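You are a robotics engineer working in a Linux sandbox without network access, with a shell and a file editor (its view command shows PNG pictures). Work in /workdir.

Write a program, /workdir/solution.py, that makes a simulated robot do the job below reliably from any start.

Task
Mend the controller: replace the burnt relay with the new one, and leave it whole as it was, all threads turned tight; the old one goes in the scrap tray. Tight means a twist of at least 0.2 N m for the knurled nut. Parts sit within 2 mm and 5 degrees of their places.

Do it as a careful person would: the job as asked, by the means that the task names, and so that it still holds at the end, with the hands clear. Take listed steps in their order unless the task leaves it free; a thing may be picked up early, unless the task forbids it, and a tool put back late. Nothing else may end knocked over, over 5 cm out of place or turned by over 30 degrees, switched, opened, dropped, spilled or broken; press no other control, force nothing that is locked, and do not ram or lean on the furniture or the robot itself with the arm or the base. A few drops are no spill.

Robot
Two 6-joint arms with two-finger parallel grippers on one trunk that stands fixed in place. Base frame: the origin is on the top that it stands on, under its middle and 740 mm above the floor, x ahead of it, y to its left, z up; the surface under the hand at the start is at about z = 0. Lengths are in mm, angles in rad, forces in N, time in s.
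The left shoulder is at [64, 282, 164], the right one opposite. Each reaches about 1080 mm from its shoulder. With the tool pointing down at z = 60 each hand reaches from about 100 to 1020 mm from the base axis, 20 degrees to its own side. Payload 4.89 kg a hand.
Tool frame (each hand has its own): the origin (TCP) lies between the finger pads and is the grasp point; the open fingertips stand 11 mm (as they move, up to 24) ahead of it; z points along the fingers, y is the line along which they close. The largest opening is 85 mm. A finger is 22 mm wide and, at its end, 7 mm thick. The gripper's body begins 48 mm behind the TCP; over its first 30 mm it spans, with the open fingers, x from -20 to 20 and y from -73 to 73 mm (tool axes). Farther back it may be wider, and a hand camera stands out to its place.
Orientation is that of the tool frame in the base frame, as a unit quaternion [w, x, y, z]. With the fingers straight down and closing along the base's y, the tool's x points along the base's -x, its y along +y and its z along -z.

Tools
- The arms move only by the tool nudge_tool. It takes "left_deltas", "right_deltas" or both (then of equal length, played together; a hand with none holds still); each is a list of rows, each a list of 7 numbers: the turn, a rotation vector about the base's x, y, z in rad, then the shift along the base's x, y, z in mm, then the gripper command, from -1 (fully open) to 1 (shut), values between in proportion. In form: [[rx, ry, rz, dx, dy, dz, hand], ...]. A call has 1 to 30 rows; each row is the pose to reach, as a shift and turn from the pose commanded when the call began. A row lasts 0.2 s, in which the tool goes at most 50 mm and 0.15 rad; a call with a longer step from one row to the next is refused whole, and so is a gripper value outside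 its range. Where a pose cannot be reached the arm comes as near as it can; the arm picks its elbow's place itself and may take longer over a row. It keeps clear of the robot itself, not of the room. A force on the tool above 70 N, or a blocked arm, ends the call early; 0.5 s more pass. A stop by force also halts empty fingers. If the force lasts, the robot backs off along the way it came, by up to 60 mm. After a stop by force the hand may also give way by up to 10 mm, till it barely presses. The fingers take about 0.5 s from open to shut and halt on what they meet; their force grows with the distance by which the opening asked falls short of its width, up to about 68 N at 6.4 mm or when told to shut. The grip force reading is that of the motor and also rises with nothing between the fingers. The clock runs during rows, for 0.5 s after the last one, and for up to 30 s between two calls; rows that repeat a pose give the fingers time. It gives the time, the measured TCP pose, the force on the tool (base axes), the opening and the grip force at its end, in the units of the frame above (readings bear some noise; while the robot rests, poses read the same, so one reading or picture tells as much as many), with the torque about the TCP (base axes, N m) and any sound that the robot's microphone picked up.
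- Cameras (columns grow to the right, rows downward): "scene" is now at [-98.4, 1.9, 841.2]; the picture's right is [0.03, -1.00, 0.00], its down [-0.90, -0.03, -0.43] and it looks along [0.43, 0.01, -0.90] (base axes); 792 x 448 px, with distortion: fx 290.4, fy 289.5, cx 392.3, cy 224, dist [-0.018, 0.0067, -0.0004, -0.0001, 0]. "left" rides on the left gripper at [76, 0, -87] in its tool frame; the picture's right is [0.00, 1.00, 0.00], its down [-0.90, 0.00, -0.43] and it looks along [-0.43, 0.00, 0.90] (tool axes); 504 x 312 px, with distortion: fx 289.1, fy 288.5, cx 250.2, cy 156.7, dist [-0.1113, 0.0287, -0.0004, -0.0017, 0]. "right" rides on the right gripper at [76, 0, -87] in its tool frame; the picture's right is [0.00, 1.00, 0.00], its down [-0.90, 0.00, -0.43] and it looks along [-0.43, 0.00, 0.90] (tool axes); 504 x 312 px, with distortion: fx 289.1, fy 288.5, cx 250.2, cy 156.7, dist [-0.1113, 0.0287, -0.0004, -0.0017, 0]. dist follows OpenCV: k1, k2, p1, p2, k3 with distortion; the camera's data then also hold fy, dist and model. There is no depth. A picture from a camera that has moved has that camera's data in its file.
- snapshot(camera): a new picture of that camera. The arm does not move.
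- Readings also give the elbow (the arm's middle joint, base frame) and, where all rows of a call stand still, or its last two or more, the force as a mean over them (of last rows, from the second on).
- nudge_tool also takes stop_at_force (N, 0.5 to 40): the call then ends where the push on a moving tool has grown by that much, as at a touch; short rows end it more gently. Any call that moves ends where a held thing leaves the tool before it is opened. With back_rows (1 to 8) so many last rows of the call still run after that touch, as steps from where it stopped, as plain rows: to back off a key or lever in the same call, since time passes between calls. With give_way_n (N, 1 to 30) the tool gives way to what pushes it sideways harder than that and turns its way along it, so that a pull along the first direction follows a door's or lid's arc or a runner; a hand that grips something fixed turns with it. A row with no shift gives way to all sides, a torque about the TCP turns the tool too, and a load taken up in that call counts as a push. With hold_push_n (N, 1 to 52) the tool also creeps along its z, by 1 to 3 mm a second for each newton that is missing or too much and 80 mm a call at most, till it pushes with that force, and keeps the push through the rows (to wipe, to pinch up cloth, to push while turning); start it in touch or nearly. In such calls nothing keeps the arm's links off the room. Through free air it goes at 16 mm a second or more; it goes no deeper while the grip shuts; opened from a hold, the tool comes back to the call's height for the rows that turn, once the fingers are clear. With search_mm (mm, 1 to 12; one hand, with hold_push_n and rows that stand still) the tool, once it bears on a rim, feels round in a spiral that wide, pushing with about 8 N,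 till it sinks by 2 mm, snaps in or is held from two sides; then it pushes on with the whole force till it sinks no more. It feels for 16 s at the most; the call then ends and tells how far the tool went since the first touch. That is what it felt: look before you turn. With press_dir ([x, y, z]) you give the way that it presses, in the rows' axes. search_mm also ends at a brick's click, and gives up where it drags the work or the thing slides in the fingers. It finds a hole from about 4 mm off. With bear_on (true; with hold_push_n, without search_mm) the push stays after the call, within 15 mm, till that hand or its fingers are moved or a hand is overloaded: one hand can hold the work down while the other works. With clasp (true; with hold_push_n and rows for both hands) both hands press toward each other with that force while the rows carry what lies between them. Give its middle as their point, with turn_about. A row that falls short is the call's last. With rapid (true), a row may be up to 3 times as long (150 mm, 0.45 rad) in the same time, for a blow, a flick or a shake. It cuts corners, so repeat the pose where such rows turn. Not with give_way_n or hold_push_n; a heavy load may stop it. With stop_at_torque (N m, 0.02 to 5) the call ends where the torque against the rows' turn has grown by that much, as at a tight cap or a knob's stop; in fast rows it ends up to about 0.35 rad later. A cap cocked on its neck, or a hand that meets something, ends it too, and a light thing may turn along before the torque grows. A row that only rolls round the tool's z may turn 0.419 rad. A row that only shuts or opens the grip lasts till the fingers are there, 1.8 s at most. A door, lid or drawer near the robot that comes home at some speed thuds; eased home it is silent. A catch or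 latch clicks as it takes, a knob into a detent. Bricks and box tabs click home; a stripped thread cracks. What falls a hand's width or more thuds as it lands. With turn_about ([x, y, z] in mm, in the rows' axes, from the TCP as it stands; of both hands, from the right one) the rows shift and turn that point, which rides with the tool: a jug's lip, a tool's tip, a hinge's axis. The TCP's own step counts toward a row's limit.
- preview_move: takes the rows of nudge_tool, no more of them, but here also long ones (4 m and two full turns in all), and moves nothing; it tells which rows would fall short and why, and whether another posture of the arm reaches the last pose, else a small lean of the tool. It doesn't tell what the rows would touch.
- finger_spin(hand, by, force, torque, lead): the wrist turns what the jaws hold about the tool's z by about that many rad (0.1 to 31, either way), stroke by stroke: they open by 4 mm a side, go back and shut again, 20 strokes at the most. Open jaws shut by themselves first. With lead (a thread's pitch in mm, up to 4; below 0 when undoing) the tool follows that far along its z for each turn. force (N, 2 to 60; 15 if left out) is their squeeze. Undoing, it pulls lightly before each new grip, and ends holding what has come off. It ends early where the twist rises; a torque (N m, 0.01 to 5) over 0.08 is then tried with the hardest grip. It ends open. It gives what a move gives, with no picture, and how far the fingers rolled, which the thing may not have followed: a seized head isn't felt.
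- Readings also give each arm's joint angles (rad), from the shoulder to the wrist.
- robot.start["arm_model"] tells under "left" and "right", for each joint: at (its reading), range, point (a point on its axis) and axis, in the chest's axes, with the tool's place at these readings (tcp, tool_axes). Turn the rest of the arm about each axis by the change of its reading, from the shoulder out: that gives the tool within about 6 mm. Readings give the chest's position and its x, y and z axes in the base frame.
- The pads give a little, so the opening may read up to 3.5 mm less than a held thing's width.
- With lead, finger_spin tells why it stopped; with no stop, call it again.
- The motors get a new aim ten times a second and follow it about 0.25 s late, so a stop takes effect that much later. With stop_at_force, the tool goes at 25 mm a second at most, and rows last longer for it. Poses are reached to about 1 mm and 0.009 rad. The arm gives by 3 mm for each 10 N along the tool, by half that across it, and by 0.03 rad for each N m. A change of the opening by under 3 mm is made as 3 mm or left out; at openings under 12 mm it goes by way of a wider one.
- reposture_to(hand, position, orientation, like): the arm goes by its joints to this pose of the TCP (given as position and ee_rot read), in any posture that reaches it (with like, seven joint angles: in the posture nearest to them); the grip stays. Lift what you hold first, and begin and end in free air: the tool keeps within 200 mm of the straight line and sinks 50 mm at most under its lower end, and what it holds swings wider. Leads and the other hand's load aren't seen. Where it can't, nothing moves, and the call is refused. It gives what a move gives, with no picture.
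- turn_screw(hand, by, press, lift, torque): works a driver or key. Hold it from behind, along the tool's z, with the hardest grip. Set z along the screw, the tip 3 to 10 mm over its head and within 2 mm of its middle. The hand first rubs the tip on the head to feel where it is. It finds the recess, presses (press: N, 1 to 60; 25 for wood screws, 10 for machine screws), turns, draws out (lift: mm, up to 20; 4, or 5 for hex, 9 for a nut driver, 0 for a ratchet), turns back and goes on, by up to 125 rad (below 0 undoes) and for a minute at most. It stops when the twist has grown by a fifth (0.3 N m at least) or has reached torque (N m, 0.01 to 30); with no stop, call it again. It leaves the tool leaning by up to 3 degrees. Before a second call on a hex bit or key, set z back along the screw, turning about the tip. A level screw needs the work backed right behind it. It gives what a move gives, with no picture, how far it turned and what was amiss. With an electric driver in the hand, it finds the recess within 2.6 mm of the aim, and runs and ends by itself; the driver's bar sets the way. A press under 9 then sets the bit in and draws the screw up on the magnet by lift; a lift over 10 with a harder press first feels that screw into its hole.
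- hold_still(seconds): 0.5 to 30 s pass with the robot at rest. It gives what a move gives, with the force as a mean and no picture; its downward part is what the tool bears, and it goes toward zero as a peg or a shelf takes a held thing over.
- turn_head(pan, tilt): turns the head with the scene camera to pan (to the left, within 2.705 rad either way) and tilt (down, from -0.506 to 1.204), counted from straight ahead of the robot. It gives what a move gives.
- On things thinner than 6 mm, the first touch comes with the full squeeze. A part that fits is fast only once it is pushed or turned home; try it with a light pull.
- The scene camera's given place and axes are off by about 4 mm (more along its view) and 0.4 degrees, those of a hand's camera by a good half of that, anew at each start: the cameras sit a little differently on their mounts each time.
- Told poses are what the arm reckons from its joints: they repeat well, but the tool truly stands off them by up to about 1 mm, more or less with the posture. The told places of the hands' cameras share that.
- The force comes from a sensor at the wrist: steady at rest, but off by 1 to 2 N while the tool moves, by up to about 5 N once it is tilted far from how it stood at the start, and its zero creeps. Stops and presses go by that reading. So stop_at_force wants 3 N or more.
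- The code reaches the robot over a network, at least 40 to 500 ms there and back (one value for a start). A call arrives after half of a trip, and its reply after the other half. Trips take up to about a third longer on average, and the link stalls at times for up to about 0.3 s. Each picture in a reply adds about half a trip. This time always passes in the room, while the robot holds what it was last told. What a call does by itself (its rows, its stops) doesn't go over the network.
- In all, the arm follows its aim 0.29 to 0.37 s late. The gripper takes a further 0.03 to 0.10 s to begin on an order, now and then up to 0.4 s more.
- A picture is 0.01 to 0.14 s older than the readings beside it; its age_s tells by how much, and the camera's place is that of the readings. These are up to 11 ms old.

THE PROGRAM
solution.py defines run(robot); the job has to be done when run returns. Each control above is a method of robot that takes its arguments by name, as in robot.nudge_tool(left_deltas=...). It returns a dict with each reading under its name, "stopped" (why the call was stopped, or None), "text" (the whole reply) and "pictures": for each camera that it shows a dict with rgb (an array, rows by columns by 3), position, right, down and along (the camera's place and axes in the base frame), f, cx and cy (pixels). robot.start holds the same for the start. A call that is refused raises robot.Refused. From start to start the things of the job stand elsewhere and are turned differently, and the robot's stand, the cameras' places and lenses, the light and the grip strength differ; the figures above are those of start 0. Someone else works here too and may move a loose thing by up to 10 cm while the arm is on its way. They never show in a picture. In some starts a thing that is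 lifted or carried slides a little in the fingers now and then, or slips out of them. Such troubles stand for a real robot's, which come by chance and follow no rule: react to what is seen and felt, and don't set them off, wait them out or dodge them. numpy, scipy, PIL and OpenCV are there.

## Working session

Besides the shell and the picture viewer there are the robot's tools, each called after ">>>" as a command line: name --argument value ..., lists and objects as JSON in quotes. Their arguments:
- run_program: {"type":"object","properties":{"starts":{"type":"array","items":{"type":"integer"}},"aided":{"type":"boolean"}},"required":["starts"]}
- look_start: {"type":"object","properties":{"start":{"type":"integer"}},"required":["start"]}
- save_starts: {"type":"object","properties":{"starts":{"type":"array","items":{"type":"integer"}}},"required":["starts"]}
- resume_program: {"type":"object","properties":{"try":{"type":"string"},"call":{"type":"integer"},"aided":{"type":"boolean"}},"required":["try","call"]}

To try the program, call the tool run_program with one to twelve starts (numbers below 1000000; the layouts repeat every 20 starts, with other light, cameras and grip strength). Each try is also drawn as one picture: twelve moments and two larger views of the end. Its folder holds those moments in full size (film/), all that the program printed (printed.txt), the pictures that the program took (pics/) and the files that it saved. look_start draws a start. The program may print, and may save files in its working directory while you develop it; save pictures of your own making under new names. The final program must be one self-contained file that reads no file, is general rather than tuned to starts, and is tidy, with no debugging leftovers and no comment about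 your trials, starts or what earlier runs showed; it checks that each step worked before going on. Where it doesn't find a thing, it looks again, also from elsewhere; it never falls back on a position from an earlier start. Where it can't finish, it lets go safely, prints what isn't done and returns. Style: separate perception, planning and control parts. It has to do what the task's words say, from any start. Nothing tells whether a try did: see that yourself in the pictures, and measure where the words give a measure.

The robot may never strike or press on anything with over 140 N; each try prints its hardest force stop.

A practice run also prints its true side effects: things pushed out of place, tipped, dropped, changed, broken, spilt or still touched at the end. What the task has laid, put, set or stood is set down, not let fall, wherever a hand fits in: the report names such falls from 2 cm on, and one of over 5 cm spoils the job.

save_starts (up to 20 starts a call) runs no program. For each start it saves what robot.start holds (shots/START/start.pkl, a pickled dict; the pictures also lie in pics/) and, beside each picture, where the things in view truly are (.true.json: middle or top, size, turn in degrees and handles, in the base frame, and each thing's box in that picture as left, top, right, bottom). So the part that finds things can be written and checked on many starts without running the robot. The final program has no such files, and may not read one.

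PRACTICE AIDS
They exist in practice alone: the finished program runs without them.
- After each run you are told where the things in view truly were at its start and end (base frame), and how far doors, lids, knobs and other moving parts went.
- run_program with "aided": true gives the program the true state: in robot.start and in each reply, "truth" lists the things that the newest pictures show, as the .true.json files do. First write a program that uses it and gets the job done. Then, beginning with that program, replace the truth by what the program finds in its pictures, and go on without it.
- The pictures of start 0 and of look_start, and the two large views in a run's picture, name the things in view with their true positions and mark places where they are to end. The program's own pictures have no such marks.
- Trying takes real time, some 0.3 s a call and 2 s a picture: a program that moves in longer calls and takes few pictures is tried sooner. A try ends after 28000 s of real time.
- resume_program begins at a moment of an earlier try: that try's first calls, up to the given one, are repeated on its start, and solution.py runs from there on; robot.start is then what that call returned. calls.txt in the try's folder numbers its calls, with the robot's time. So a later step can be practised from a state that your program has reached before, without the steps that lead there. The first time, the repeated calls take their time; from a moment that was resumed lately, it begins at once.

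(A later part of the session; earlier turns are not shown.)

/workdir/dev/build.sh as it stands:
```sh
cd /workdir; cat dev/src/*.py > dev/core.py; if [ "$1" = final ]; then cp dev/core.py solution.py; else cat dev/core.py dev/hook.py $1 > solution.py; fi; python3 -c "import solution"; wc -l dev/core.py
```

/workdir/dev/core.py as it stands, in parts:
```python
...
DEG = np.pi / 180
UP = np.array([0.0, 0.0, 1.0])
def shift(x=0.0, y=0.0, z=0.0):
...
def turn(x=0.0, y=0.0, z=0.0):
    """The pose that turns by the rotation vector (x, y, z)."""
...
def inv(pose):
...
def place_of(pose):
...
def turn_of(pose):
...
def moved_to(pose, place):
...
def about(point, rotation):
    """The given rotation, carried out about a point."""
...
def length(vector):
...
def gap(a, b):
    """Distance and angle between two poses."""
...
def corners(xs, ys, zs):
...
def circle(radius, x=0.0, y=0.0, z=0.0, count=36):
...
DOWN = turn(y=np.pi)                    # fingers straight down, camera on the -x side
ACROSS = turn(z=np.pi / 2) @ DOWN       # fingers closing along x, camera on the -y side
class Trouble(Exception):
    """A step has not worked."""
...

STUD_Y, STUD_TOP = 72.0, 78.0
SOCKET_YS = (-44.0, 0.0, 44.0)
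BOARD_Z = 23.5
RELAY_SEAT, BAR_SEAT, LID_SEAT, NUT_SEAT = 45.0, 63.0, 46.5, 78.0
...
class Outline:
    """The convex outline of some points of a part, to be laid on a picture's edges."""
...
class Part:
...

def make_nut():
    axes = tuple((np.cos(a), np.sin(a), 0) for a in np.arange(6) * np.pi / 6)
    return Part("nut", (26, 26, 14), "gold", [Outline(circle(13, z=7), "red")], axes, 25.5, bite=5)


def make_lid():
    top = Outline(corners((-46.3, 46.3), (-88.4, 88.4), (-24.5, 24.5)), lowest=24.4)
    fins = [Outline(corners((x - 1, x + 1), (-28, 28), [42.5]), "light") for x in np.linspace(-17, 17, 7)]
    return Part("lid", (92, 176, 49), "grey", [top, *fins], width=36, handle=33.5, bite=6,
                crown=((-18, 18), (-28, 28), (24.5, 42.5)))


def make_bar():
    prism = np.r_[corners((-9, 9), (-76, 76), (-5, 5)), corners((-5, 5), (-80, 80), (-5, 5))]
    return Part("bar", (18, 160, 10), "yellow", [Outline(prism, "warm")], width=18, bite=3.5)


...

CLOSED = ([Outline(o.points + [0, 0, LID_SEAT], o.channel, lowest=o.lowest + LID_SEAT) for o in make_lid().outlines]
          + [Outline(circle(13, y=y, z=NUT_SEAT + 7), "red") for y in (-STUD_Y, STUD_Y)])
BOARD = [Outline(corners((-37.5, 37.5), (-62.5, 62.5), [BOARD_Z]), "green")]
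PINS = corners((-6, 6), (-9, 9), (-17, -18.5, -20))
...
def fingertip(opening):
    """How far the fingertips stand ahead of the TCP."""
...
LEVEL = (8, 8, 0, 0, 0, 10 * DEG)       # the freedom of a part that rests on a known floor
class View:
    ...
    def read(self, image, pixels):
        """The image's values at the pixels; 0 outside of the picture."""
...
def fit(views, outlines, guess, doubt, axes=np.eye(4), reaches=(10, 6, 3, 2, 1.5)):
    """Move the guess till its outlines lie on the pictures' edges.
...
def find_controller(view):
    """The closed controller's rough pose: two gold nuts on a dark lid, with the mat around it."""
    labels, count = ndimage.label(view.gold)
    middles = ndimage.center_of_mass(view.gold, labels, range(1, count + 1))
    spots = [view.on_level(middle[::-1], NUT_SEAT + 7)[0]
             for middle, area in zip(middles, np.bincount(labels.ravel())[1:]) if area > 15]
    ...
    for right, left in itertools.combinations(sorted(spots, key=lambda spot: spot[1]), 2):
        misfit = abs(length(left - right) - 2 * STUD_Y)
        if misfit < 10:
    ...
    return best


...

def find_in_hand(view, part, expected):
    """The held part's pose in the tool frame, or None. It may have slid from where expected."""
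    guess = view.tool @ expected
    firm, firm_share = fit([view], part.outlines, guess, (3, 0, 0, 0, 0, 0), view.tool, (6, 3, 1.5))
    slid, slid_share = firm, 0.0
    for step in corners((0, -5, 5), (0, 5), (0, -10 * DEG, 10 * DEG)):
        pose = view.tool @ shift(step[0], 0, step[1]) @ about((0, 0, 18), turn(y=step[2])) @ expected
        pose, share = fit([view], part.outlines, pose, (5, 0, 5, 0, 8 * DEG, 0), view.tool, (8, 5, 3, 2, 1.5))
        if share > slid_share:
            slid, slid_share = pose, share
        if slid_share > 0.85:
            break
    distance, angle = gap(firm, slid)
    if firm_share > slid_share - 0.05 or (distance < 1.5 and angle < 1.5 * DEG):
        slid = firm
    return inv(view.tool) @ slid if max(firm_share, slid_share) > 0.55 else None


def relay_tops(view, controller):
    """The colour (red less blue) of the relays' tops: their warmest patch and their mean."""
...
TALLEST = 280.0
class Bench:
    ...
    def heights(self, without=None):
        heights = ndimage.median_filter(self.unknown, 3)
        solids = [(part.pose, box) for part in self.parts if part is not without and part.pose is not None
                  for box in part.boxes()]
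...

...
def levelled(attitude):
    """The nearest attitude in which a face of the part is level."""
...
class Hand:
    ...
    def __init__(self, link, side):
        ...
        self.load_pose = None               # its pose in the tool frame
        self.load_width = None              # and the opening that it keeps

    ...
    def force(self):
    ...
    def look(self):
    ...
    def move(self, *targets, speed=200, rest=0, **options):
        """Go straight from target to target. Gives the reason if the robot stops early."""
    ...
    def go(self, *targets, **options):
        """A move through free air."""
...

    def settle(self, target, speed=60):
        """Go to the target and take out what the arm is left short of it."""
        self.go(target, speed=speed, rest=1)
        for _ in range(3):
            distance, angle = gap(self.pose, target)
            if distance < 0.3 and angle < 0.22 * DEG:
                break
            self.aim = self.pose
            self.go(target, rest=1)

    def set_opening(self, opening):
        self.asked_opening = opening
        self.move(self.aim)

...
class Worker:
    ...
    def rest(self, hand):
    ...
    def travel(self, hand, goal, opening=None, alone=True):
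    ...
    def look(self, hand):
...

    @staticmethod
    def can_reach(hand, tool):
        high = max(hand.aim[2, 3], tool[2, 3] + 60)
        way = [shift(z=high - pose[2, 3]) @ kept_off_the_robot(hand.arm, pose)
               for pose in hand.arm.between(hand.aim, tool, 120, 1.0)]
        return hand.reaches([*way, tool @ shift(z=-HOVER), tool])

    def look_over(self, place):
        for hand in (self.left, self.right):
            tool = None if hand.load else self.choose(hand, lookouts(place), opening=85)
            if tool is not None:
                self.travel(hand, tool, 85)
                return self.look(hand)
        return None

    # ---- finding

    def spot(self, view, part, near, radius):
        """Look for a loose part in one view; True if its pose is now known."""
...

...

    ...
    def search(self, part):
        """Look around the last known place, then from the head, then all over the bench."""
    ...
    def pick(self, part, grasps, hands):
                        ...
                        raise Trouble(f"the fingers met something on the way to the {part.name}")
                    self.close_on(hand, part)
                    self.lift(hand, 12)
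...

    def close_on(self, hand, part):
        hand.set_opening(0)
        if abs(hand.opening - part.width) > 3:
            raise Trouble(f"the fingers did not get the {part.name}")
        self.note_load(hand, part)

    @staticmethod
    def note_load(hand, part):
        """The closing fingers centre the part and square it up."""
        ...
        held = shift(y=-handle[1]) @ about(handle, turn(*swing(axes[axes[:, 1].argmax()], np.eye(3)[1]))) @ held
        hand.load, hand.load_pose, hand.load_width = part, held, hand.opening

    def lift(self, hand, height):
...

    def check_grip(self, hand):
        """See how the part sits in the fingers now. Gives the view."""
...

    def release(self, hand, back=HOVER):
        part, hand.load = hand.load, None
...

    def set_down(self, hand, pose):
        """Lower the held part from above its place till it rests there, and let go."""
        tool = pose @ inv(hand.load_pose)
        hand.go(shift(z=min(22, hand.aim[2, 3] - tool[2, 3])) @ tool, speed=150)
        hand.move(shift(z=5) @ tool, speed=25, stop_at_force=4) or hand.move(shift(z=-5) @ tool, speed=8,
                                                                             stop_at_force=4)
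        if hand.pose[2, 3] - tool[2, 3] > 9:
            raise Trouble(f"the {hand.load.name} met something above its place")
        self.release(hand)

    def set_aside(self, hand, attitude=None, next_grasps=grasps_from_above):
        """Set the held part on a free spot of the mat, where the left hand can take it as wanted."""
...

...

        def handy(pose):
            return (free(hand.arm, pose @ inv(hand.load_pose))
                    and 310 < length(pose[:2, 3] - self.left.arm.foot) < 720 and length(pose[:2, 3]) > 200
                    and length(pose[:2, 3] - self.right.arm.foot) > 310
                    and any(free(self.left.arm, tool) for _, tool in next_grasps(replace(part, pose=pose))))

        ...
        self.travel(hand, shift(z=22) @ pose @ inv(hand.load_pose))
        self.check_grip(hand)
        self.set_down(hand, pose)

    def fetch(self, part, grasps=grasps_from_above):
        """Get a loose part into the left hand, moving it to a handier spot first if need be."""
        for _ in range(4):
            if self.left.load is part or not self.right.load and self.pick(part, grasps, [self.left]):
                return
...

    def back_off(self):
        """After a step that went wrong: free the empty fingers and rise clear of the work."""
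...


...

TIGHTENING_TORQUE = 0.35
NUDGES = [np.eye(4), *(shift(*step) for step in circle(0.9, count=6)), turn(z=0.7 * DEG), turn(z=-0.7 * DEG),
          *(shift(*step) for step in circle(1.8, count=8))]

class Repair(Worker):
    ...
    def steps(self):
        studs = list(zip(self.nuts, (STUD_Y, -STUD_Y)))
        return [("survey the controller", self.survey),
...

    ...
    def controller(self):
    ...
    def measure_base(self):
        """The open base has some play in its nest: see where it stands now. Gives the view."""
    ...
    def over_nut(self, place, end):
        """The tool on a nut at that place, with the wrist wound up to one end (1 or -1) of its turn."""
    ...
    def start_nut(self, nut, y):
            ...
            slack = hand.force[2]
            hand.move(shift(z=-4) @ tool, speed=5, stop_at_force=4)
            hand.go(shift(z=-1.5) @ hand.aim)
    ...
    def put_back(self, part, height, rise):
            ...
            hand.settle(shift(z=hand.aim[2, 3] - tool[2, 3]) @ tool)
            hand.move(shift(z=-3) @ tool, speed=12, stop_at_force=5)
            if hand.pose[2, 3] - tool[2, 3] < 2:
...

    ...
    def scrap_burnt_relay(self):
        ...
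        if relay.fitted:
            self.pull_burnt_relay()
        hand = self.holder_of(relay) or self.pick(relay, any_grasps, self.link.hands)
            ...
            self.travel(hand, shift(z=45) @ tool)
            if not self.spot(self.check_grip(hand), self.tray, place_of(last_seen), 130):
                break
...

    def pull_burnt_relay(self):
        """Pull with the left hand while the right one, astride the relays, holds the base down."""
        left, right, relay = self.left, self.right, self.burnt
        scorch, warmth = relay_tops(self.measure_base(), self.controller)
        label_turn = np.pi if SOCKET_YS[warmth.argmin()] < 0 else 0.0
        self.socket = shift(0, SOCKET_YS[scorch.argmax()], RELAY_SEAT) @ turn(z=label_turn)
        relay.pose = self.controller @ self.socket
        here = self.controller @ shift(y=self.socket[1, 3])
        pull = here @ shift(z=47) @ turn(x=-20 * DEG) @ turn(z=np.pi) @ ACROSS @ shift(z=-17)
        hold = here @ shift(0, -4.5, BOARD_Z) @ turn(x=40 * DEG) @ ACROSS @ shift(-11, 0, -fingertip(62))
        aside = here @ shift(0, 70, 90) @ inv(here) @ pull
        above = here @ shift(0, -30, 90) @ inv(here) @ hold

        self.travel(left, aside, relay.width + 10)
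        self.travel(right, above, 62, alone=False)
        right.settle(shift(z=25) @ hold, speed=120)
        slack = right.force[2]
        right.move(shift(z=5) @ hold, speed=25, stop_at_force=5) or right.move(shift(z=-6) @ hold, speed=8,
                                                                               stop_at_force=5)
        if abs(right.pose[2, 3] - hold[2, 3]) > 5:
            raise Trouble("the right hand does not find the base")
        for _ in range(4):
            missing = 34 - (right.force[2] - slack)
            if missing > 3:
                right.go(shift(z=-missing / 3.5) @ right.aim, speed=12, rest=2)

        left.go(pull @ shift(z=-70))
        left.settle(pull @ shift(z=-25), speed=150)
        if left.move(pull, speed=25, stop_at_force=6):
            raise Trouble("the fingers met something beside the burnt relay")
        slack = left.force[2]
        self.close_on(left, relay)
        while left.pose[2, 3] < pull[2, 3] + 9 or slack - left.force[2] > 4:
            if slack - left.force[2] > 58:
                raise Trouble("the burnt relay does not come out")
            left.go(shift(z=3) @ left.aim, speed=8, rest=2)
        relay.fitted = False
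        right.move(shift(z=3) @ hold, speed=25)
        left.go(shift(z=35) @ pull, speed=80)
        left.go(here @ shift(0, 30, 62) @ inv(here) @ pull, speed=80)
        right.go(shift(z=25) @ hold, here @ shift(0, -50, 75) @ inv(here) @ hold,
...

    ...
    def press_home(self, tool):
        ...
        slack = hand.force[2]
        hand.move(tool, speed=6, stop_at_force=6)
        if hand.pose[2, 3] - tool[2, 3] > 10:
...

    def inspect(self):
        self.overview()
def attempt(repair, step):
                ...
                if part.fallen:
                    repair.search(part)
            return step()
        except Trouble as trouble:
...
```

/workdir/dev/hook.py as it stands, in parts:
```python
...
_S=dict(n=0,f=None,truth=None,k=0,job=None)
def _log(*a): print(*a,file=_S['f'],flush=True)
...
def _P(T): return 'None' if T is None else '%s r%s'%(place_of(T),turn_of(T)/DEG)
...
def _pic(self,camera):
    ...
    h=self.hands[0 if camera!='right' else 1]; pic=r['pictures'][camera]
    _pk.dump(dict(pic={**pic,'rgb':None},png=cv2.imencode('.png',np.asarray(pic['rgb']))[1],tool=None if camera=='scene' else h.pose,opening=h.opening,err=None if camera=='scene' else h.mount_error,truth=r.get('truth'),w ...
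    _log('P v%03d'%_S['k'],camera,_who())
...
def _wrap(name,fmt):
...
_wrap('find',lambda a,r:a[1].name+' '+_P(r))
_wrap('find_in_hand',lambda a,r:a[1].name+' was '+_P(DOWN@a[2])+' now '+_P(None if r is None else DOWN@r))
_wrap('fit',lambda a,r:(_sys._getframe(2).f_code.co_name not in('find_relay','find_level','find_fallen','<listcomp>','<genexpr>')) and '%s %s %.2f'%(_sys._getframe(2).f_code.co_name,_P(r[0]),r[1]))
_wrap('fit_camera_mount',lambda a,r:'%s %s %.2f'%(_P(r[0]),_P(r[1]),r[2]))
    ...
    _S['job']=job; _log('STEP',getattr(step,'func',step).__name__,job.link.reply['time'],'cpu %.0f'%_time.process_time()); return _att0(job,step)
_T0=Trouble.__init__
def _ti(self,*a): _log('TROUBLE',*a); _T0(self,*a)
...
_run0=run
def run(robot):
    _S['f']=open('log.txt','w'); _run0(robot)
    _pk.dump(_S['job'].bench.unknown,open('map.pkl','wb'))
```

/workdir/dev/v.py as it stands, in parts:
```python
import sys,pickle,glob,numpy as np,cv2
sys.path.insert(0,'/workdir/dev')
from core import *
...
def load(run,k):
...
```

```bash
cd /workdir && cat > dev/ed.py <<'E'
import re
class F:
    def __init__(s,n):
        import glob; s.p=glob.glob(f'/workdir/dev/src/{n}*.py')[0] if len(n)==1 else n; s.s=open(s.p).read()
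    def r(s,a,b,n=1):
        assert s.s.count(a)>=1,('missing',a[:70]); assert n==0 or s.s.count(a)==n,('count',s.s.count(a),a[:70]); s.s=s.s.replace(a,b); return s
    def f(s,name,new):
        """replace a def (top level or method) by name"""
        m=re.search(r'^( *)(@staticmethod\n *)?def %s\('%name,s.s,re.M); assert m,name
        ind=len(m.group(1)); lines=s.s[m.end():].split('\n'); n=1
        while n<len(lines) and (not lines[n].strip() or len(lines[n])-len(lines[n].lstrip())>ind): n+=1
        while not lines[n-1].strip(): n-=1
        end=m.end()+len('\n'.join(lines[:n]))+1
        if not new:
            while s.s[end:end+1]=='\n': end+=1
        s.s=s.s[:m.start()]+new.lstrip('\n')+s.s[end:]; return s
    def w(s): open(s.p,'w').write(s.s)
E
cat > /tmp/p.py <<'E'
import sys; sys.path.insert(0,'/workdir/dev')
from ed import *
b=F('b')
b.f('make_nut','''
def holes(ys, z):
    return [Outline(circle(3.4, y=y, z=z, count=20), facing=UP) for y in ys]


def make_nut():
    axes = tuple((np.cos(a), np.sin(a), 0) for a in np.arange(6) * np.pi / 6)
    return Part("nut", (26, 26, 14), "gold", [Outline(circle(13.1, z=7), "red"), *holes([0], 7)], axes, 25.5, bite=5)
''')
b.r('[top, *fins], width=36, handle=33.5, bite=6,\n                crown','[top, *fins, *holes(STUD_YS, 24.5)], width=36, handle=33.5, bite=6,\n                crown')
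b.r('''corners((-9, 9), (-76, 76), (-5, 5)), corners((-5, 5), (-80, 80), (-5, 5))''','''corners((-9.1, 9.1), (-77, 77), (-5, 5)), corners((-6, 6), (-80, 80), (-5, 5))''')
b.r('[Outline(prism, "warm")]','[Outline(prism, "warm"), *holes(STUD_YS, 5)]')
b.r('STUD_Y, STUD_TOP = 72.0, 78.0','STUD_YS, STUD_TOP = (72.0, -72.0), 78.0')
b.r('''CLOSED = ([Outline(o.points + [0, 0, LID_SEAT], o.channel, lowest=o.lowest + LID_SEAT) for o in make_lid().outlines]
          + [Outline(circle(13, y=y, z=NUT_SEAT + 7), "red") for y in (-STUD_Y, STUD_Y)])''','''CLOSED = ([Outline(o.points + [0, 0, LID_SEAT], o.channel, lowest=o.lowest + LID_SEAT)
           for o in make_lid().outlines[:-2]]
          + [Outline(circle(13.1, y=y, z=NUT_SEAT + 7), "red") for y in STUD_YS])''')
b.w()
d=F('d')
d.r('abs(length(left - right) - 2 * STUD_Y)','abs(length(left - right) - np.ptp(STUD_YS))')
d.f('find_in_hand','''
def find_in_hand(view, part, expected):
    """The pose in the tool frame of a part that has kept its height and tilt, and its edge share."""
    pose, share = fit([view], part.outlines, view.tool @ expected, (2, 2, 0, 0, 0, DEG), reaches=(5, 3, 2, 1.5))
    return inv(view.tool) @ pose, share


def find_slid(view, part, expected):
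    """The same for a part that may have slid and turned between the pads."""
    found = []
    for x, z, tilt in corners((0, -6, 6), (0, 6), (0, -12 * DEG, 12 * DEG)):
        guess = view.tool @ shift(x, 0, z) @ about((0, 0, 18), turn(y=tilt)) @ expected
        found.append(fit([view], part.outlines, guess, (5, 0, 5, 0, 8 * DEG, 0), view.tool, (8, 5, 3, 2, 1.5)))
    pose, share = max(found, key=lambda entry: entry[1])
    return inv(view.tool) @ pose, share
''')
d.w()
e=F('e')
e.r('''        heights = ndimage.median_filter(self.unknown, 3)
''','''        """Unknown things are taken to rise straight up to a bin's height, and from there to lean back."""
        heights = np.pad(ndimage.median_filter(self.unknown, 3)[1:-1, 1:-1], 1, constant_values=TALLEST)
        heights = np.minimum(heights, 80 + 2 * self.CELL * ndimage.distance_transform_edt(heights > 0))
''')
e.w()
f=F('f')
f.f('settle','''
    def settle(self, target, speed=60):
        """A move through free air that ends at rest."""
        self.go(target, speed=speed, rest=2)

    def feel(self, target, force=5, speed=25):
        """Move toward the target; True if a touch ends the move."""
        return bool(self.move(target, speed=speed, stop_at_force=force))

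    def lower_onto(self, tool, force=4):
        """Sink till touching, which is expected at this pose; True if it came."""
        return self.feel(shift(z=5) @ tool, force) or self.feel(shift(z=-6) @ tool, force, speed=8)
''')
f.w()
g=F('g')
import re
g.s=re.sub(r'(\w+)\.move\(([^\n]*?), speed=25, stop_at_force=([56])\)(?! or)',r'\1.feel(\2)',g.s)
g.s=re.sub(r'(\w+)\.move\(([^\n]*?), speed=25, stop_at_force=(9|15)\)',r'\1.feel(\2, \3)',g.s)
g.r('(STUD_Y, -STUD_Y)','STUD_YS',0)
g.f('close_on','''
    def close_on(self, hand, part):
        hand.set_opening(0)
        if abs(hand.opening - part.width) > 3:
            raise Trouble(f"the fingers did not get the {part.name}")
        self.note_load(hand, part)
''')
g.r('''        hand.load, hand.load_pose, hand.load_width = part, held, hand.opening
''','''        seen, hand.load_share = find_in_hand(hand.look(), part, held)
        hand.load, hand.load_width = part, hand.opening
        hand.load_pose = seen if hand.load_share > 0.5 else held
''')
g.f('check_grip','''
    @staticmethod
    def has_slid(hand, view):
        """Whether the part sits otherwise in the fingers than it did; if so, note how."""
        pose, share = find_in_hand(view, hand.load, hand.load_pose)
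        if gap(pose, hand.load_pose)[0] < 0.7 and share > 0.75 * hand.load_share:
            return False
        pose, share = find_slid(view, hand.load, hand.load_pose)
        if share > 0.8 * hand.load_share:
            hand.load_pose = pose
        return True
''')
g.f('set_down','''
    def set_down(self, hand, pose):
        """Lower the held part from above its place till it rests there, and let go."""
        tool = pose @ inv(hand.load_pose)
        hand.go(shift(z=hand.aim[2, 3] - tool[2, 3]) @ tool, speed=150)
        if hand.lower_onto(tool) and hand.pose[2, 3] - tool[2, 3] > 4:
            hand.lower_onto(tool, force=14)
        if hand.pose[2, 3] - tool[2, 3] > 14:
            raise Trouble(f"the {hand.load.name} met something above its place")
        self.release(hand)
''')
g.r('''                    and 310 < length(pose[:2, 3] - self.left.arm.foot) < 720 and length(pose[:2, 3]) > 200
                    and length(pose[:2, 3] - self.right.arm.foot) > 310
''','''                    and 300 < length(pose[:2, 3] - self.left.arm.foot) < 720 and pose[0, 3] > 100
                    and length(pose[:2, 3] - self.right.arm.foot) > 250
''')
g.r('''        self.check_grip(hand)
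        self.set_down(hand, pose)''','''        self.has_slid(hand, hand.look())
        self.set_down(hand, pose)''')
g.r('''            self.check_grip(hand)
            target = moved_to(levelled(self.over_nut(place_of(perch), 1) @ hand.load_pose), place_of(perch) + offset)
            tool = target @ inv(hand.load_pose)
            if gap(tool, self.over_nut(place_of(target), 1))[0] > 2.5 or tool[2, 2] > -np.cos(3 * DEG):
                self.set_aside(hand)
                raise Trouble("the nut has slid in the fingers")
''','''            self.make_sure_of_grip(hand)
            target = moved_to(self.over_nut(place_of(perch), 1) @ hand.load_pose, place_of(perch) + offset)
            tool = target @ inv(hand.load_pose)
''')
g.r('hand.move(shift(z=-4) @ tool, speed=5, stop_at_force=4)','hand.feel(shift(z=-4) @ tool, 4, speed=5)')
g.r('''        self.check_grip(hand)
        hand.settle(shift(z=rise + 3)''','''        self.make_sure_of_grip(hand)
        hand.settle(shift(z=rise + 3)''')
g.r('hand.move(shift(z=-3) @ tool, speed=12, stop_at_force=5)','hand.feel(shift(z=-3) @ tool, speed=12)')
g.r('self.spot(self.check_grip(hand), self.tray','self.spot(hand.look(), self.tray')
g.r('''        self.check_grip(hand)
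        hand.settle(shift(z=38) @ seat @ inv(hand.load_pose))
''','''        self.make_sure_of_grip(hand)
''')
g.r('hand.move(tool, speed=6, stop_at_force=6)','hand.feel(tool, 6, speed=6)')
g.r('''    def release(self''','''    def make_sure_of_grip(self, hand):
        """A part that has slid in the fingers is set down, to be taken afresh."""
        part = hand.load
        if self.has_slid(hand, hand.look()):
            self.set_aside(hand)
            raise Trouble(f"the {part.name} slid in the fingers")

    def release(self''')
g.f('pull_burnt_relay','''
    def pull_burnt_relay(self):
        """Pull with the left hand while the right one holds the base down; they lean apart."""
        hand, relay = self.left, self.burnt
        scorch, warmth = relay_tops(self.measure_base(), self.controller)
        label_turn = np.pi if SOCKET_YS[warmth.argmin()] < 0 else 0.0
        self.socket = shift(0, SOCKET_YS[scorch.argmax()], RELAY_SEAT) @ turn(z=label_turn)
        relay.pose = self.controller @ self.socket
        here = self.controller @ shift(y=self.socket[1, 3])
        pull = here @ shift(z=48.5) @ turn(x=-30 * DEG) @ turn(z=np.pi) @ ACROSS @ shift(z=-17)
        self.travel(hand, pull @ shift(z=-130), relay.width + 8)
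        with self.base_held_down(here):
            hand.settle(pull @ shift(z=-28), speed=150)
            if hand.feel(pull):
                raise Trouble("the fingers met something beside the burnt relay")
            slack = hand.force[2]
            self.close_on(hand, relay)
            while hand.pose[2, 3] < pull[2, 3] + 9 or slack - hand.force[2] > 4:
                if slack - hand.force[2] > 58:
                    raise Trouble("the burnt relay does not come out")
                hand.settle(shift(z=3) @ hand.aim, speed=8)
            relay.fitted = False

    @contextlib.contextmanager
    def base_held_down(self, here):
        """The right hand's open fingers, astride the relays, press on the board beside this socket."""
        left, right = self.left, self.right
        hold = here @ shift(0, -17, BOARD_Z) @ turn(x=30 * DEG) @ ACROSS @ shift(-11, 0, -fingertip(63))
        way_in = [shift(*(back * here[:3, 1] + up * UP)) @ hold for back, up in ((-110, 130), (-20, 60), (0, 25))]
        self.travel(right, way_in[0], 63, alone=False)
        try:
            right.go(*way_in, speed=120, rest=2)
            slack = right.force[2]
            if not right.lower_onto(hold, 5) or right.pose[2, 3] - hold[2, 3] > 5:
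                raise Trouble("the right hand does not find the base")
            for _ in range(4):
                missing = HOLDING_FORCE - (right.force[2] - slack)
                if missing > 3:
                    right.settle(shift(z=-missing / 3) @ right.aim, speed=12)
            yield
        finally:
            self.relax(left)
            right.go(*way_in[::-1], speed=100)
            left.go(shift(z=32) @ left.aim, shift(z=32) @ left.aim @ shift(z=-25), speed=80)
''')
g.f('back_off','''
    @staticmethod
    def relax(hand):
        """Stop pushing or pulling, and let go of anything that still sits in the controller."""
        if gap(hand.aim, hand.pose)[0] > 1.2:
            hand.go(hand.pose, speed=40)
        if hand.load and hand.load.fitted:
            hand.load = None
        if not hand.load and hand.asked_opening < hand.opening - 1:
            hand.set_opening(min(hand.opening + 9, 85))

    def back_off(self):
        """After a step that went wrong: free the fingers and rise clear of the work."""
        for hand in self.busy:
            self.relax(hand)
            if hand.aim[2, 3] < 130:
                hand.feel(shift(z=45) @ hand.aim, 15)
''')
g.r('TIGHTENING_TORQUE = 0.35\n','TIGHTENING_TORQUE = 0.35\nHOLDING_FORCE = 40.0\n')
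g.r('''                    repair.search(part)
''','''                    repair.recover(part)
''')
g.r('''    def inspect(self):''','''    def recover(self, part):
        """Find a part that has slipped out of the fingers; it may have dropped into its seat."""
        view = self.look_over(place_of(part.pose))
        height = {self.lid: LID_SEAT, self.bar: BAR_SEAT}.get(part)
        if height and view:
            seat = self.controller @ shift(z=height)
            pose, share = fit([view], part.outlines, seat, LEVEL, reaches=(3, 2, 1.5))
            if share > 0.75 and gap(pose, seat)[0] < 2:
                part.pose, part.fitted, part.fallen = pose, True, False
                return
        self.search(part)

    def inspect(self):''')
g.w()
h=F('/workdir/dev/hook.py')
h.r("_wrap('find_in_hand',lambda a,r:a[1].name+' was '+_P(DOWN@a[2])+' now '+_P(None if r is None else DOWN@r))","for _n in('find_in_hand','find_slid'): _wrap(_n,lambda a,r:'%s %s d%s dr%s %.2f true? %s'%(a[1].name,place_of(r[0]),place_of(r[0])-place_of(a[2]),turn_of(r[0]@inv(a[2]))/DEG,r[1],place_of(a[0].tool@r[0])))")
h.r("'find_fallen',","'find_fallen','find_in_hand','find_slid',")
h.r("controller=_S['job'].bench.controller,","controller=_S['job'].bench.controller,map=cv2.imencode('.png',_S['job'].bench.unknown.astype(np.uint16))[1],")
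h.r("_S['f']=open('log.txt','w'); _run0(robot)","_S['f']=open('log.txt','w'); _run0(robot); _log('END',_S['job'].link.reply['time'])")
h.r("_T0=Trouble","import builtins as _b\ndef print(*a,**k):\n    if 'file' in k: return _b.print(*a,**k)\n    _log('PRINT',*a)\n    if not a[0].startswith('Trying'): _b.print(a[0][:70])\n_T0=Trouble")
h.w()
E
python3 /tmp/p.py && sed -i 's/        self.load_width = None              # and the opening that it keeps/        self.load_share = None              # how much of its outline was seen there\n&/' dev/src/f_control.py && bash dev/build.sh; grep -n "check_grip\|stop_at_force\|STUD_Y\b" dev/core.py
```

```text
1585 dev/core.py
874:        return bool(self.move(target, speed=speed, stop_at_force=force))
```

```bash
cd /workdir && sed -i 's/(-20, 60), (0, 25))/(-30, 60), (-6, 25))/' dev/src/g_job.py && bash dev/build.sh
```

```text
1585 dev/core.py
```

>>> run_program --starts '[0,1,3,4]' --aided true

```text
start 0: the program ran to its end; ended at 411 s after 221 calls; force stops 0; side effects: none; picture: runs/022_start0/film.png
truly, at the start (base frame, mm): finned lid middle [270.0, 60.0, 56.0], turned -90.0 degrees; new relay middle [154.0, 68.0, 14.0], turned -125.0 degrees; knurled nut middle [270.0, 132.0, 78.0], turned -90.0 degrees; knurled nut middle [270.0, -12.0, 78.0], turned -90.0 degrees; scrap tray top [254.0, -179.0, 4.0], turned -62.0 degrees; parts bin middle [590.0, -305.0, 35.0], turned -91.0 degrees; heat sink middle [560.0, -306.0, 14.0], turned -91.0 degrees; heat sink middle [619.0, -305.0, 14.0], turned -92.0 degrees; leaflet middle [525.0, 173.0, 133.0], turned -89.0 degrees; capacitor middle [545.0, -428.0, 23.0], turned -88.0 degrees; capacitor middle [588.0, -428.0, 23.0], turned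 -87.0 degrees; parts bin middle [590.0, -450.0, 35.0], turned -88.0 degrees; capacitor middle [547.0, -474.0, 23.0], turned -90.0 degrees; scrap tray middle [254.0, -179.0, 11.0], turned -62.0 degrees; capacitor middle [590.0, -473.0, 23.0], turned -88.0 degrees; controller base middle [270.0, 60.0, 44.0], turned -90.0 degrees
truly, at the end (base frame, mm): hold-down bar middle [130.0, -120.0, 5.0], turned -86.0 degrees; finned lid middle [450.0, -180.0, 34.0], turned -150.0 degrees; timer relay middle [270.0, 104.0, 41.0], turned -90.0 degrees; new relay middle [154.0, 68.0, 14.0], turned -125.0 degrees; pump relay middle [270.0, 16.0, 41.0], turned -90.0 degrees; knurled nut middle [409.0, -99.0, 7.0], turned 64.0 degrees; burnt relay middle [384.0, -43.0, 17.0], turned 30.0 degrees; scrap tray top [254.0, -179.0, 4.0], turned -62.0 degrees; controller base middle [270.0, 60.0, 44.0], turned -90.0 degrees; scrap tray middle [254.0, -179.0, 11.0], turned -62.0 degrees; capacitor middle [547.0, -474.0, 23.0], turned -90.0 degrees; capacitor middle [545.0, -428.0, 23.0], turned -88.0 degrees; capacitor middle [590.0, -473.0, 23.0], turned -88.0 degrees; capacitor middle [588.0, -428.0, 23.0], turned -87.0 degrees; parts bin middle [590.0, -450.0, 35.0], turned -88.0 degrees; leaflet middle [525.0, 173.0, 133.0], turned -89.0 degrees
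Giving up: no hand can get at the burnt relay. Not done: put the burnt

start 1: the program ran to its end; ended at 844 s after 436 calls; force stops 0; side effects: none; picture: runs/022_start1/film.png
truly, at the start (base frame, mm): finned lid middle [270.0, 60.0, 56.0], turned -90.0 degrees; new relay middle [393.0, -4.0, 14.0], turned 10.0 degrees; knurled nut middle [270.0, 132.0, 78.0], turned -90.0 degrees; knurled nut middle [270.0, -12.0, 78.0], turned -90.0 degrees; scrap tray top [298.0, -183.0, 4.0], turned -66.0 degrees; leaflet middle [547.0, 73.0, 133.0], turned -88.0 degrees; heat sink middle [560.0, -306.0, 14.0], turned -91.0 degrees; parts bin middle [590.0, -305.0, 35.0], turned -91.0 degrees; heat sink middle [619.0, -305.0, 14.0], turned -92.0 degrees; capacitor middle [545.0, -428.0, 23.0], turned -88.0 degrees; capacitor middle [588.0, -429.0, 23.0], turned -87.0 degrees; scrap tray middle [298.0, -183.0, 11.0], turned -66.0 degrees; parts bin middle [590.0, -450.0, 35.0], turned -88.0 degrees; capacitor middle [547.0, -474.0, 23.0], turned -90.0 degrees; capacitor middle [590.0, -474.0, 23.0], turned -88.0 degrees; controller base middle [270.0, 60.0, 44.0], turned -90.0 degrees
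truly, at the end (base frame, mm): finned lid middle [270.0, 60.0, 55.0], turned -90.0 degrees; knurled nut middle [270.0, 132.0, 78.0], turned 153.0 degrees; knurled nut middle [270.0, -12.0, 78.0], turned -64.0 degrees; burnt relay middle [299.0, -184.0, 21.0], turned -90.0 degrees; scrap tray top [298.0, -183.0, 4.0], turned -66.0 degrees; capacitor middle [547.0, -474.0, 23.0], turned -90.0 degrees; capacitor middle [545.0, -428.0, 23.0], turned -88.0 degrees; capacitor middle [590.0, -474.0, 23.0], turned -88.0 degrees; capacitor middle [588.0, -429.0, 23.0], turned -87.0 degrees; parts bin middle [590.0, -450.0, 35.0], turned -88.0 degrees; heat sink middle [560.0, -306.0, 14.0], turned -91.0 degrees; parts bin middle [590.0, -305.0, 35.0], turned -91.0 degrees; heat sink middle [619.0, -305.0, 14.0], turned -92.0 degrees
The relay is replaced and the controller is closed and tight.

start 3: the program ran to its end; ended at 682 s after 386 calls; force stops 0; side effects: none; picture: runs/022_start3/film.png
truly, at the start (base frame, mm): finned lid middle [320.0, 110.0, 56.0], turned -90.0 degrees; new relay middle [428.0, 80.0, 14.0], turned -179.0 degrees; knurled nut middle [320.0, 182.0, 78.0], turned -90.0 degrees; knurled nut middle [320.0, 38.0, 78.0], turned -90.0 degrees; scrap tray top [392.0, -162.0, 4.0], turned -115.0 degrees; leaflet middle [596.0, 182.0, 133.0], turned -85.0 degrees; heat sink middle [610.0, -256.0, 14.0], turned -91.0 degrees; parts bin middle [640.0, -255.0, 35.0], turned -91.0 degrees; heat sink middle [669.0, -255.0, 14.0], turned -92.0 degrees; scrap tray middle [392.0, -162.0, 11.0], turned -115.0 degrees; capacitor middle [595.0, -378.0, 23.0], turned -88.0 degrees; capacitor middle [638.0, -378.0, 23.0], turned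 -87.0 degrees; parts bin middle [640.0, -400.0, 35.0], turned -88.0 degrees; capacitor middle [597.0, -424.0, 23.0], turned -90.0 degrees; capacitor middle [640.0, -423.0, 23.0], turned -88.0 degrees
truly, at the end (base frame, mm): finned lid middle [319.0, 111.0, 55.0], turned -90.0 degrees; knurled nut middle [320.0, 182.0, 78.0], turned 145.0 degrees; knurled nut middle [320.0, 38.0, 78.0], turned -80.0 degrees; burnt relay middle [392.0, -162.0, 21.0], turned -90.0 degrees; scrap tray top [392.0, -162.0, 4.0], turned -115.0 degrees; capacitor middle [597.0, -424.0, 23.0], turned -90.0 degrees; capacitor middle [595.0, -378.0, 23.0], turned -88.0 degrees; capacitor middle [640.0, -423.0, 23.0], turned -88.0 degrees; parts bin middle [640.0, -400.0, 35.0], turned -88.0 degrees; capacitor middle [638.0, -378.0, 23.0], turned -87.0 degrees
The relay is replaced and the controller is closed and tight.

start 4: the program ran to its end; ended at 919 s after 521 calls; force stops 0; side effects: none; picture: runs/022_start4/film.png
truly, at the start (base frame, mm): finned lid middle [320.0, 110.0, 56.0], turned -90.0 degrees; new relay middle [471.0, 261.0, 14.0], turned 28.0 degrees; knurled nut middle [320.0, 182.0, 78.0], turned -90.0 degrees; knurled nut middle [320.0, 38.0, 78.0], turned -90.0 degrees; scrap tray top [333.0, -191.0, 4.0], turned -71.0 degrees; leaflet middle [640.0, 214.0, 133.0], turned -88.0 degrees; heat sink middle [610.0, -256.0, 14.0], turned -91.0 degrees; parts bin middle [640.0, -255.0, 35.0], turned -91.0 degrees; heat sink middle [669.0, -255.0, 14.0], turned -92.0 degrees; scrap tray middle [333.0, -191.0, 11.0], turned -71.0 degrees; capacitor middle [595.0, -378.0, 23.0], turned -88.0 degrees; capacitor middle [638.0, -379.0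, 23.0], turned -87.0 degrees; parts bin middle [640.0, -400.0, 35.0], turned -88.0 degrees; capacitor middle [597.0, -424.0, 23.0], turned -90.0 degrees; controller base middle [320.0, 110.0, 44.0], turned -90.0 degrees; capacitor middle [640.0, -424.0, 23.0], turned -88.0 degrees
truly, at the end (base frame, mm): finned lid middle [320.0, 110.0, 55.0], turned -90.0 degrees; knurled nut middle [320.0, 182.0, 78.0], turned -20.0 degrees; knurled nut middle [320.0, 38.0, 78.0], turned 20.0 degrees; burnt relay middle [333.0, -190.0, 21.0], turned -90.0 degrees; scrap tray top [333.0, -191.0, 4.0], turned -71.0 degrees; capacitor middle [597.0, -424.0, 23.0], turned -90.0 degrees; capacitor middle [595.0, -378.0, 23.0], turned -88.0 degrees; capacitor middle [640.0, -424.0, 23.0], turned -88.0 degrees; parts bin middle [640.0, -400.0, 35.0], turned -88.0 degrees; capacitor middle [638.0, -379.0, 23.0], turned -87.0 degrees
The relay is replaced and the controller is closed and tight.
```

```bash
cd /workdir; for s in 0 1 3 4; do echo == $s; grep -E "TROUBLE|find_slid" runs/022_start$s/log.txt | sed -E 's/ +/ /g' | cut -c1-150 | uniq -c; done; KEEP=1 dev/L 022_start3 "STEP plug_in" 0 62
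```

```text
== 0
      1  find_slid lid [-1. -0.4 56. ] d[-0.2 0. 6.1] dr[-0. 0.2 -0. ] 0.98 true? [ 450.1 -180.3 40.3]
      1 TROUBLE the bar slipped out of the fingers
      1 TROUBLE a move was stopped: stopped in row 4 (right hand): the held thing left the tool; the commanded pose is now the measured one
      1  find_slid burnt relay [-2.6 -0. 32.2] d[-4.4 -0. 11.3] dr[ 0. 13.5 0. ] 0.83 true? [398.1 -34.7 35.3]
      1 TROUBLE the tray was not where it had been
      6 TROUBLE no hand can get at the burnt relay
== 1
      1 TROUBLE a move was stopped: stopped in row 3 (right hand): the held thing left the tool; the commanded pose is now the measured one
      1  find_slid new relay [-2.5 -0.6 21. ] d[-0.7 -0. 0.6] dr[-0. -0.5 0. ] 1.00 true? [ 390.2 -100.6 43.1]
      1  find_slid new relay [-2.2 -0.9 24.2] d[-1.6 0. 3.1] dr[ 0. -0.1 -0. ] 0.98 true? [270.6 61.1 89.6]
      1 TROUBLE the new relay slid in the fingers
== 3
      1 TROUBLE a move was stopped: stopped in row 4 (right hand): the held thing left the tool; the commanded pose is now the measured one
      1  find_slid new relay [-1.7 0. 20.5] d[-0.1 0. 0.5] dr[-0. -1. -0.] 0.97 true? [450. -39.5 43. ]
== 4
      1  find_slid lid [-0.3 -0.2 50.7] d[0.3 0. 0.3] dr[-0. -0.4 0. ] 0.76 true? [149.7 120.1 46.2]
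      1 TROUBLE a move was stopped: stopped in row 3 (right hand): the held thing left the tool; the commanded pose is now the measured one
      1  find_slid bar [-1.5 0.2 23.2] d[-0.8 0. 2. ] dr[ 0. -3.6 -0. ] 1.00 true? [ 451.1 -102.9 25.4]
      1 TROUBLE the bar does not go over the studs
      1 TROUBLE the bar slipped out of the fingers
      1  find_slid nut [ 1.5 0.5 18. ] d[ 1.6 -0. -1.2] dr[0. 1.4 0. ] 0.87 true? [320.7 36.9 100. ]
      1 TROUBLE the nut slid in the fingers
STEP plug_in_new_relay 342.4 cpu 2
C 346.1 travel<pick<stand_up l [431.5 80.9 94.2] e [-0. 0.4 -0.4] F [-0.4 -0.7 0.6] w 43.5 
P v024 left look<look<pick
 T new relay [454.0, 144.0, 14.0] -174.0 90 [0.0, 28.0]
 find new relay None
C 348.4 travel<look_over<search l [431.3 80.6 170.1] e [-0.2 0.1 0.1] F [-0.3 -0.2 -0.6] w 85.1 
P v025 left look<look<look_over
 T burnt relay [392.0, -162.0, 21.0] -90.0 0 [4.0, 38.0]
 find new relay [457.4 144.6 14.] r[66.4 73.6 73.6]
C 350.7 travel<pick<stand_up l [457.7 145.3 94.8] e [0.3 0.7 0.2] F [0.1 0. -0.3] w 43.2 
P v026 left look<look<pick
 find new relay [457.9 145. 14.] r[66.6 73.3 73.3]
C 352.7 settle<pick<stand_up l [457.5 144.9 56.5] e [-0.4 -0.1 -0.1] F [0.1 -0.3 0.3] w 43.2 
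C 354.4 feel<pick<stand_up l [458. 145. 34.6] e [0.1 0. 0.] F [-0.7 0.2 0.7] w 43.2 
C 355.5 set_opening<close_on<pick l [458. 145. 34.6] e [0.1 0. 0.] F [-0.5 0.1 0.4] w 28.2 
P v027 left look<note_load<close_on
 T new relay [454.0, 145.0, 14.0] -84.0 90 [0.0, 28.0]
 find_in_hand new relay [-0.3 0.1 20.6] d[-0.3 0.1 0.] dr[-0. -0. 0.3] 0.63 true? [458.3 145.3 14.]
C 357.0 feel<lift<pick l [457.8 145.1 46.4] e [-0.1 0.1 -0.2] F [-0.5 -0.5 0.2] w 28.2 
C 361.3 travel<set_aside<stand_up l [449.9 -39.2 56.3] e [0. 0.5 -0.3] F [-0.3 0.3 -0.2] w 28.2 
P v028 left look<set_aside<stand_up
 T new relay [449.0, -35.0, 36.0] -146.0 90 [22.0, 50.0]
 find_in_hand new relay [-0.3 0.4 20.6] d[-0. 0.2 0.] dr[0. 0. -0.4] 0.93 true? [450.4 -39.4 35.7]
C 362.4 set_down<set_aside<stand_up l [450. -39.2 56.5] e [0.1 0.5 -0.1] F [-0.3 -0.1 0.2] w 28.2 
C 363.9 feel<lower_onto<set_down l [449.9 -39.4 39.1] e [0. 0.3 -0.5] F [-0.6 0.1 -0.2] w 28.2 
C 365.7 feel<lower_onto<set_down l [450.2 -39.6 34.7] e [0. 0. 0.] F [0.1 -0.7 0.8] w 28.2 stopped in row 6 (left hand): the force on the tool changed by as much as was a
C 366.8 set_opening<release<set_down l [450.2 -39.6 34.7] e [0. 0. 0.] F [0.1 -0.6 0.2] w 40.3 
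C 368.3 release<set_down<set_aside l [449.5 -39.5 94.9] e [-0.4 0.5 0.2] F [-1.2 0. 0.] w 40.3 
C 370.7 travel<pick<stand_up l [455. -95.1 71.9] e [-0.7 0.4 0.1] F [-0.9 -0.4 -0.4] w 43.5 
P v029 left look<look<pick
 T new relay [450.0, -36.0, 14.0] 96.0 90 [0.0, 28.0]
 find new relay [450.4 -39.6 14.] r[89.9 4.6 4.6]
C 372.6 settle<pick<stand_up l [453.1 -67.7 44.8] e [-0.3 0.8 -0.3] F [-0.9 -0.1 -0.5] w 43.5 
C 374.3 feel<pick<stand_up l [451.4 -52.6 29.2] e [-0.4 0.4 -0.3] F [-1.1 -0.4 -1.6] w 43.5 
C 375.4 set_opening<close_on<pick l [451.4 -52.8 29.3] e [-0.4 0.2 -0.2] F [-1. -0.2 -1.1] w 28.2 
P v030 left look<note_load<close_on
 T new relay [449.0, -35.0, 14.0] 6.0 90 [0.0, 28.0]
 find_in_hand new relay [-1.6 0. 20.] d[-0.2 0. -0.2] dr[0.2 -0. -0.2] 0.93 true? [450. -39.9 14.]
C 376.9 feel<lift<pick l [451.3 -52.7 41.3] e [-0.5 0.3 -0.2] F [-0.6 -0.5 -2.6] w 28.2 
C 381.6 travel<set_aside<stand_up l [434.4 -41.2 56.3] e [-0.4 0.5 0.3] F [-1.8 -3.7 -1.] w 28.2 
P v031 left look<set_aside<stand_up
 T new relay [450.0, -40.0, 39.0] -174.0 0 [22.0, 56.0]
 find_in_hand new relay [-0.7 0.3 19.] d[1. 0.3 -1.] dr[-1.4 -0. -1.4] 0.82 true? [448.2 -39.4 43.3]
 find_slid new relay [-1.7 0. 20.5] d[-0.1 0. 0.5] dr[-0. -1. -0.] 0.97 true? [450. -39.5 43.]
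C 383.0 set_down<set_aside<stand_up l [434.5 -41.2 56.1] e [-0.1 0.5 0.1] F [-1.9 -2.4 -0.4] w 28.2 
C 384.5 feel<lower_onto<set_down l [434.7 -41.2 39.6] e [0.1 0.5 0.] F [-1.6 -3.5 -0.1] w 28.2 
C 386.3 feel<lower_onto<set_down l [434.6 -41.4 34.7] e [0. 0. 0.] F [-1.6 -2.9 1.5] w 28.2 stopped in row 6 (left hand): the force on the tool changed by as much as was 
C 387.4 set_opening<release<set_down l [434.6 -41.4 34.6] e [0. 0. -0.1] F [-1.6 -2.8 0.5] w 40.3 
C 388.9 release<set_down<set_aside l [392.3 -46.2 77.4] e [-0.8 -0.5 -0.4] F [-2.1 -3.2 -0.2] w 40.3 
C 392.9 travel<measure_base<plug_in_new_relay l [318.9 121.5 135.2] e [-0.3 -0.2 0.2] F [0.8 -0.4 0.2] w 85.1 
P v032 left look<look<measure_base
 T new relay [450.0, -40.0, 17.0] -174.0 0 [0.0, 34.0]
 fit measure_base [319.7 109.7 0.] r[0. 0. 0.1] 0.91
C 396.6 travel<pick<fetch l [449.9 -39.2 101.6] e [-0.1 0.1 -0.1] F [0.3 -0.1 0.6] w 43.2 
P v033 left look<look<pick
 find new relay [449.7 -39.8 21.] r[0. 0. -84.]
C 398.6 settle<pick<fetch l [449.5 -40. 63.8] e [-0.2 -0.2 0.2] F [-0.5 0.2 0.1] w 43.2 
C 400.3 feel<pick<fetch l [449.4 -40.2 41.4] e [-0.3 -0.4 -0.2] F [-0.4 0.1 0.6] w 43.2 
C 402.0 set_opening<close_on<pick l [449.4 -40.2 41.7] e [-0.3 -0.4 0.1] F [-0.1 0.7 1.5] w 28.2 
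P v034 left look<note_load<close_on
 T new relay [449.0, -40.0, 17.0] -174.0 0 [0.0, 34.0]
 find_in_hand new relay [-0.2 0.1 20.7] d[0.1 0.1 0.] dr[0. -0. 0.4] 0.78 true? [449.6 -40. 21.]
C 403.5 feel<lift<pick l [449.4 -40. 53.5] e [-0.3 -0.2 -0.1] F [-0.3 0. -0.3] w 28.2 
```

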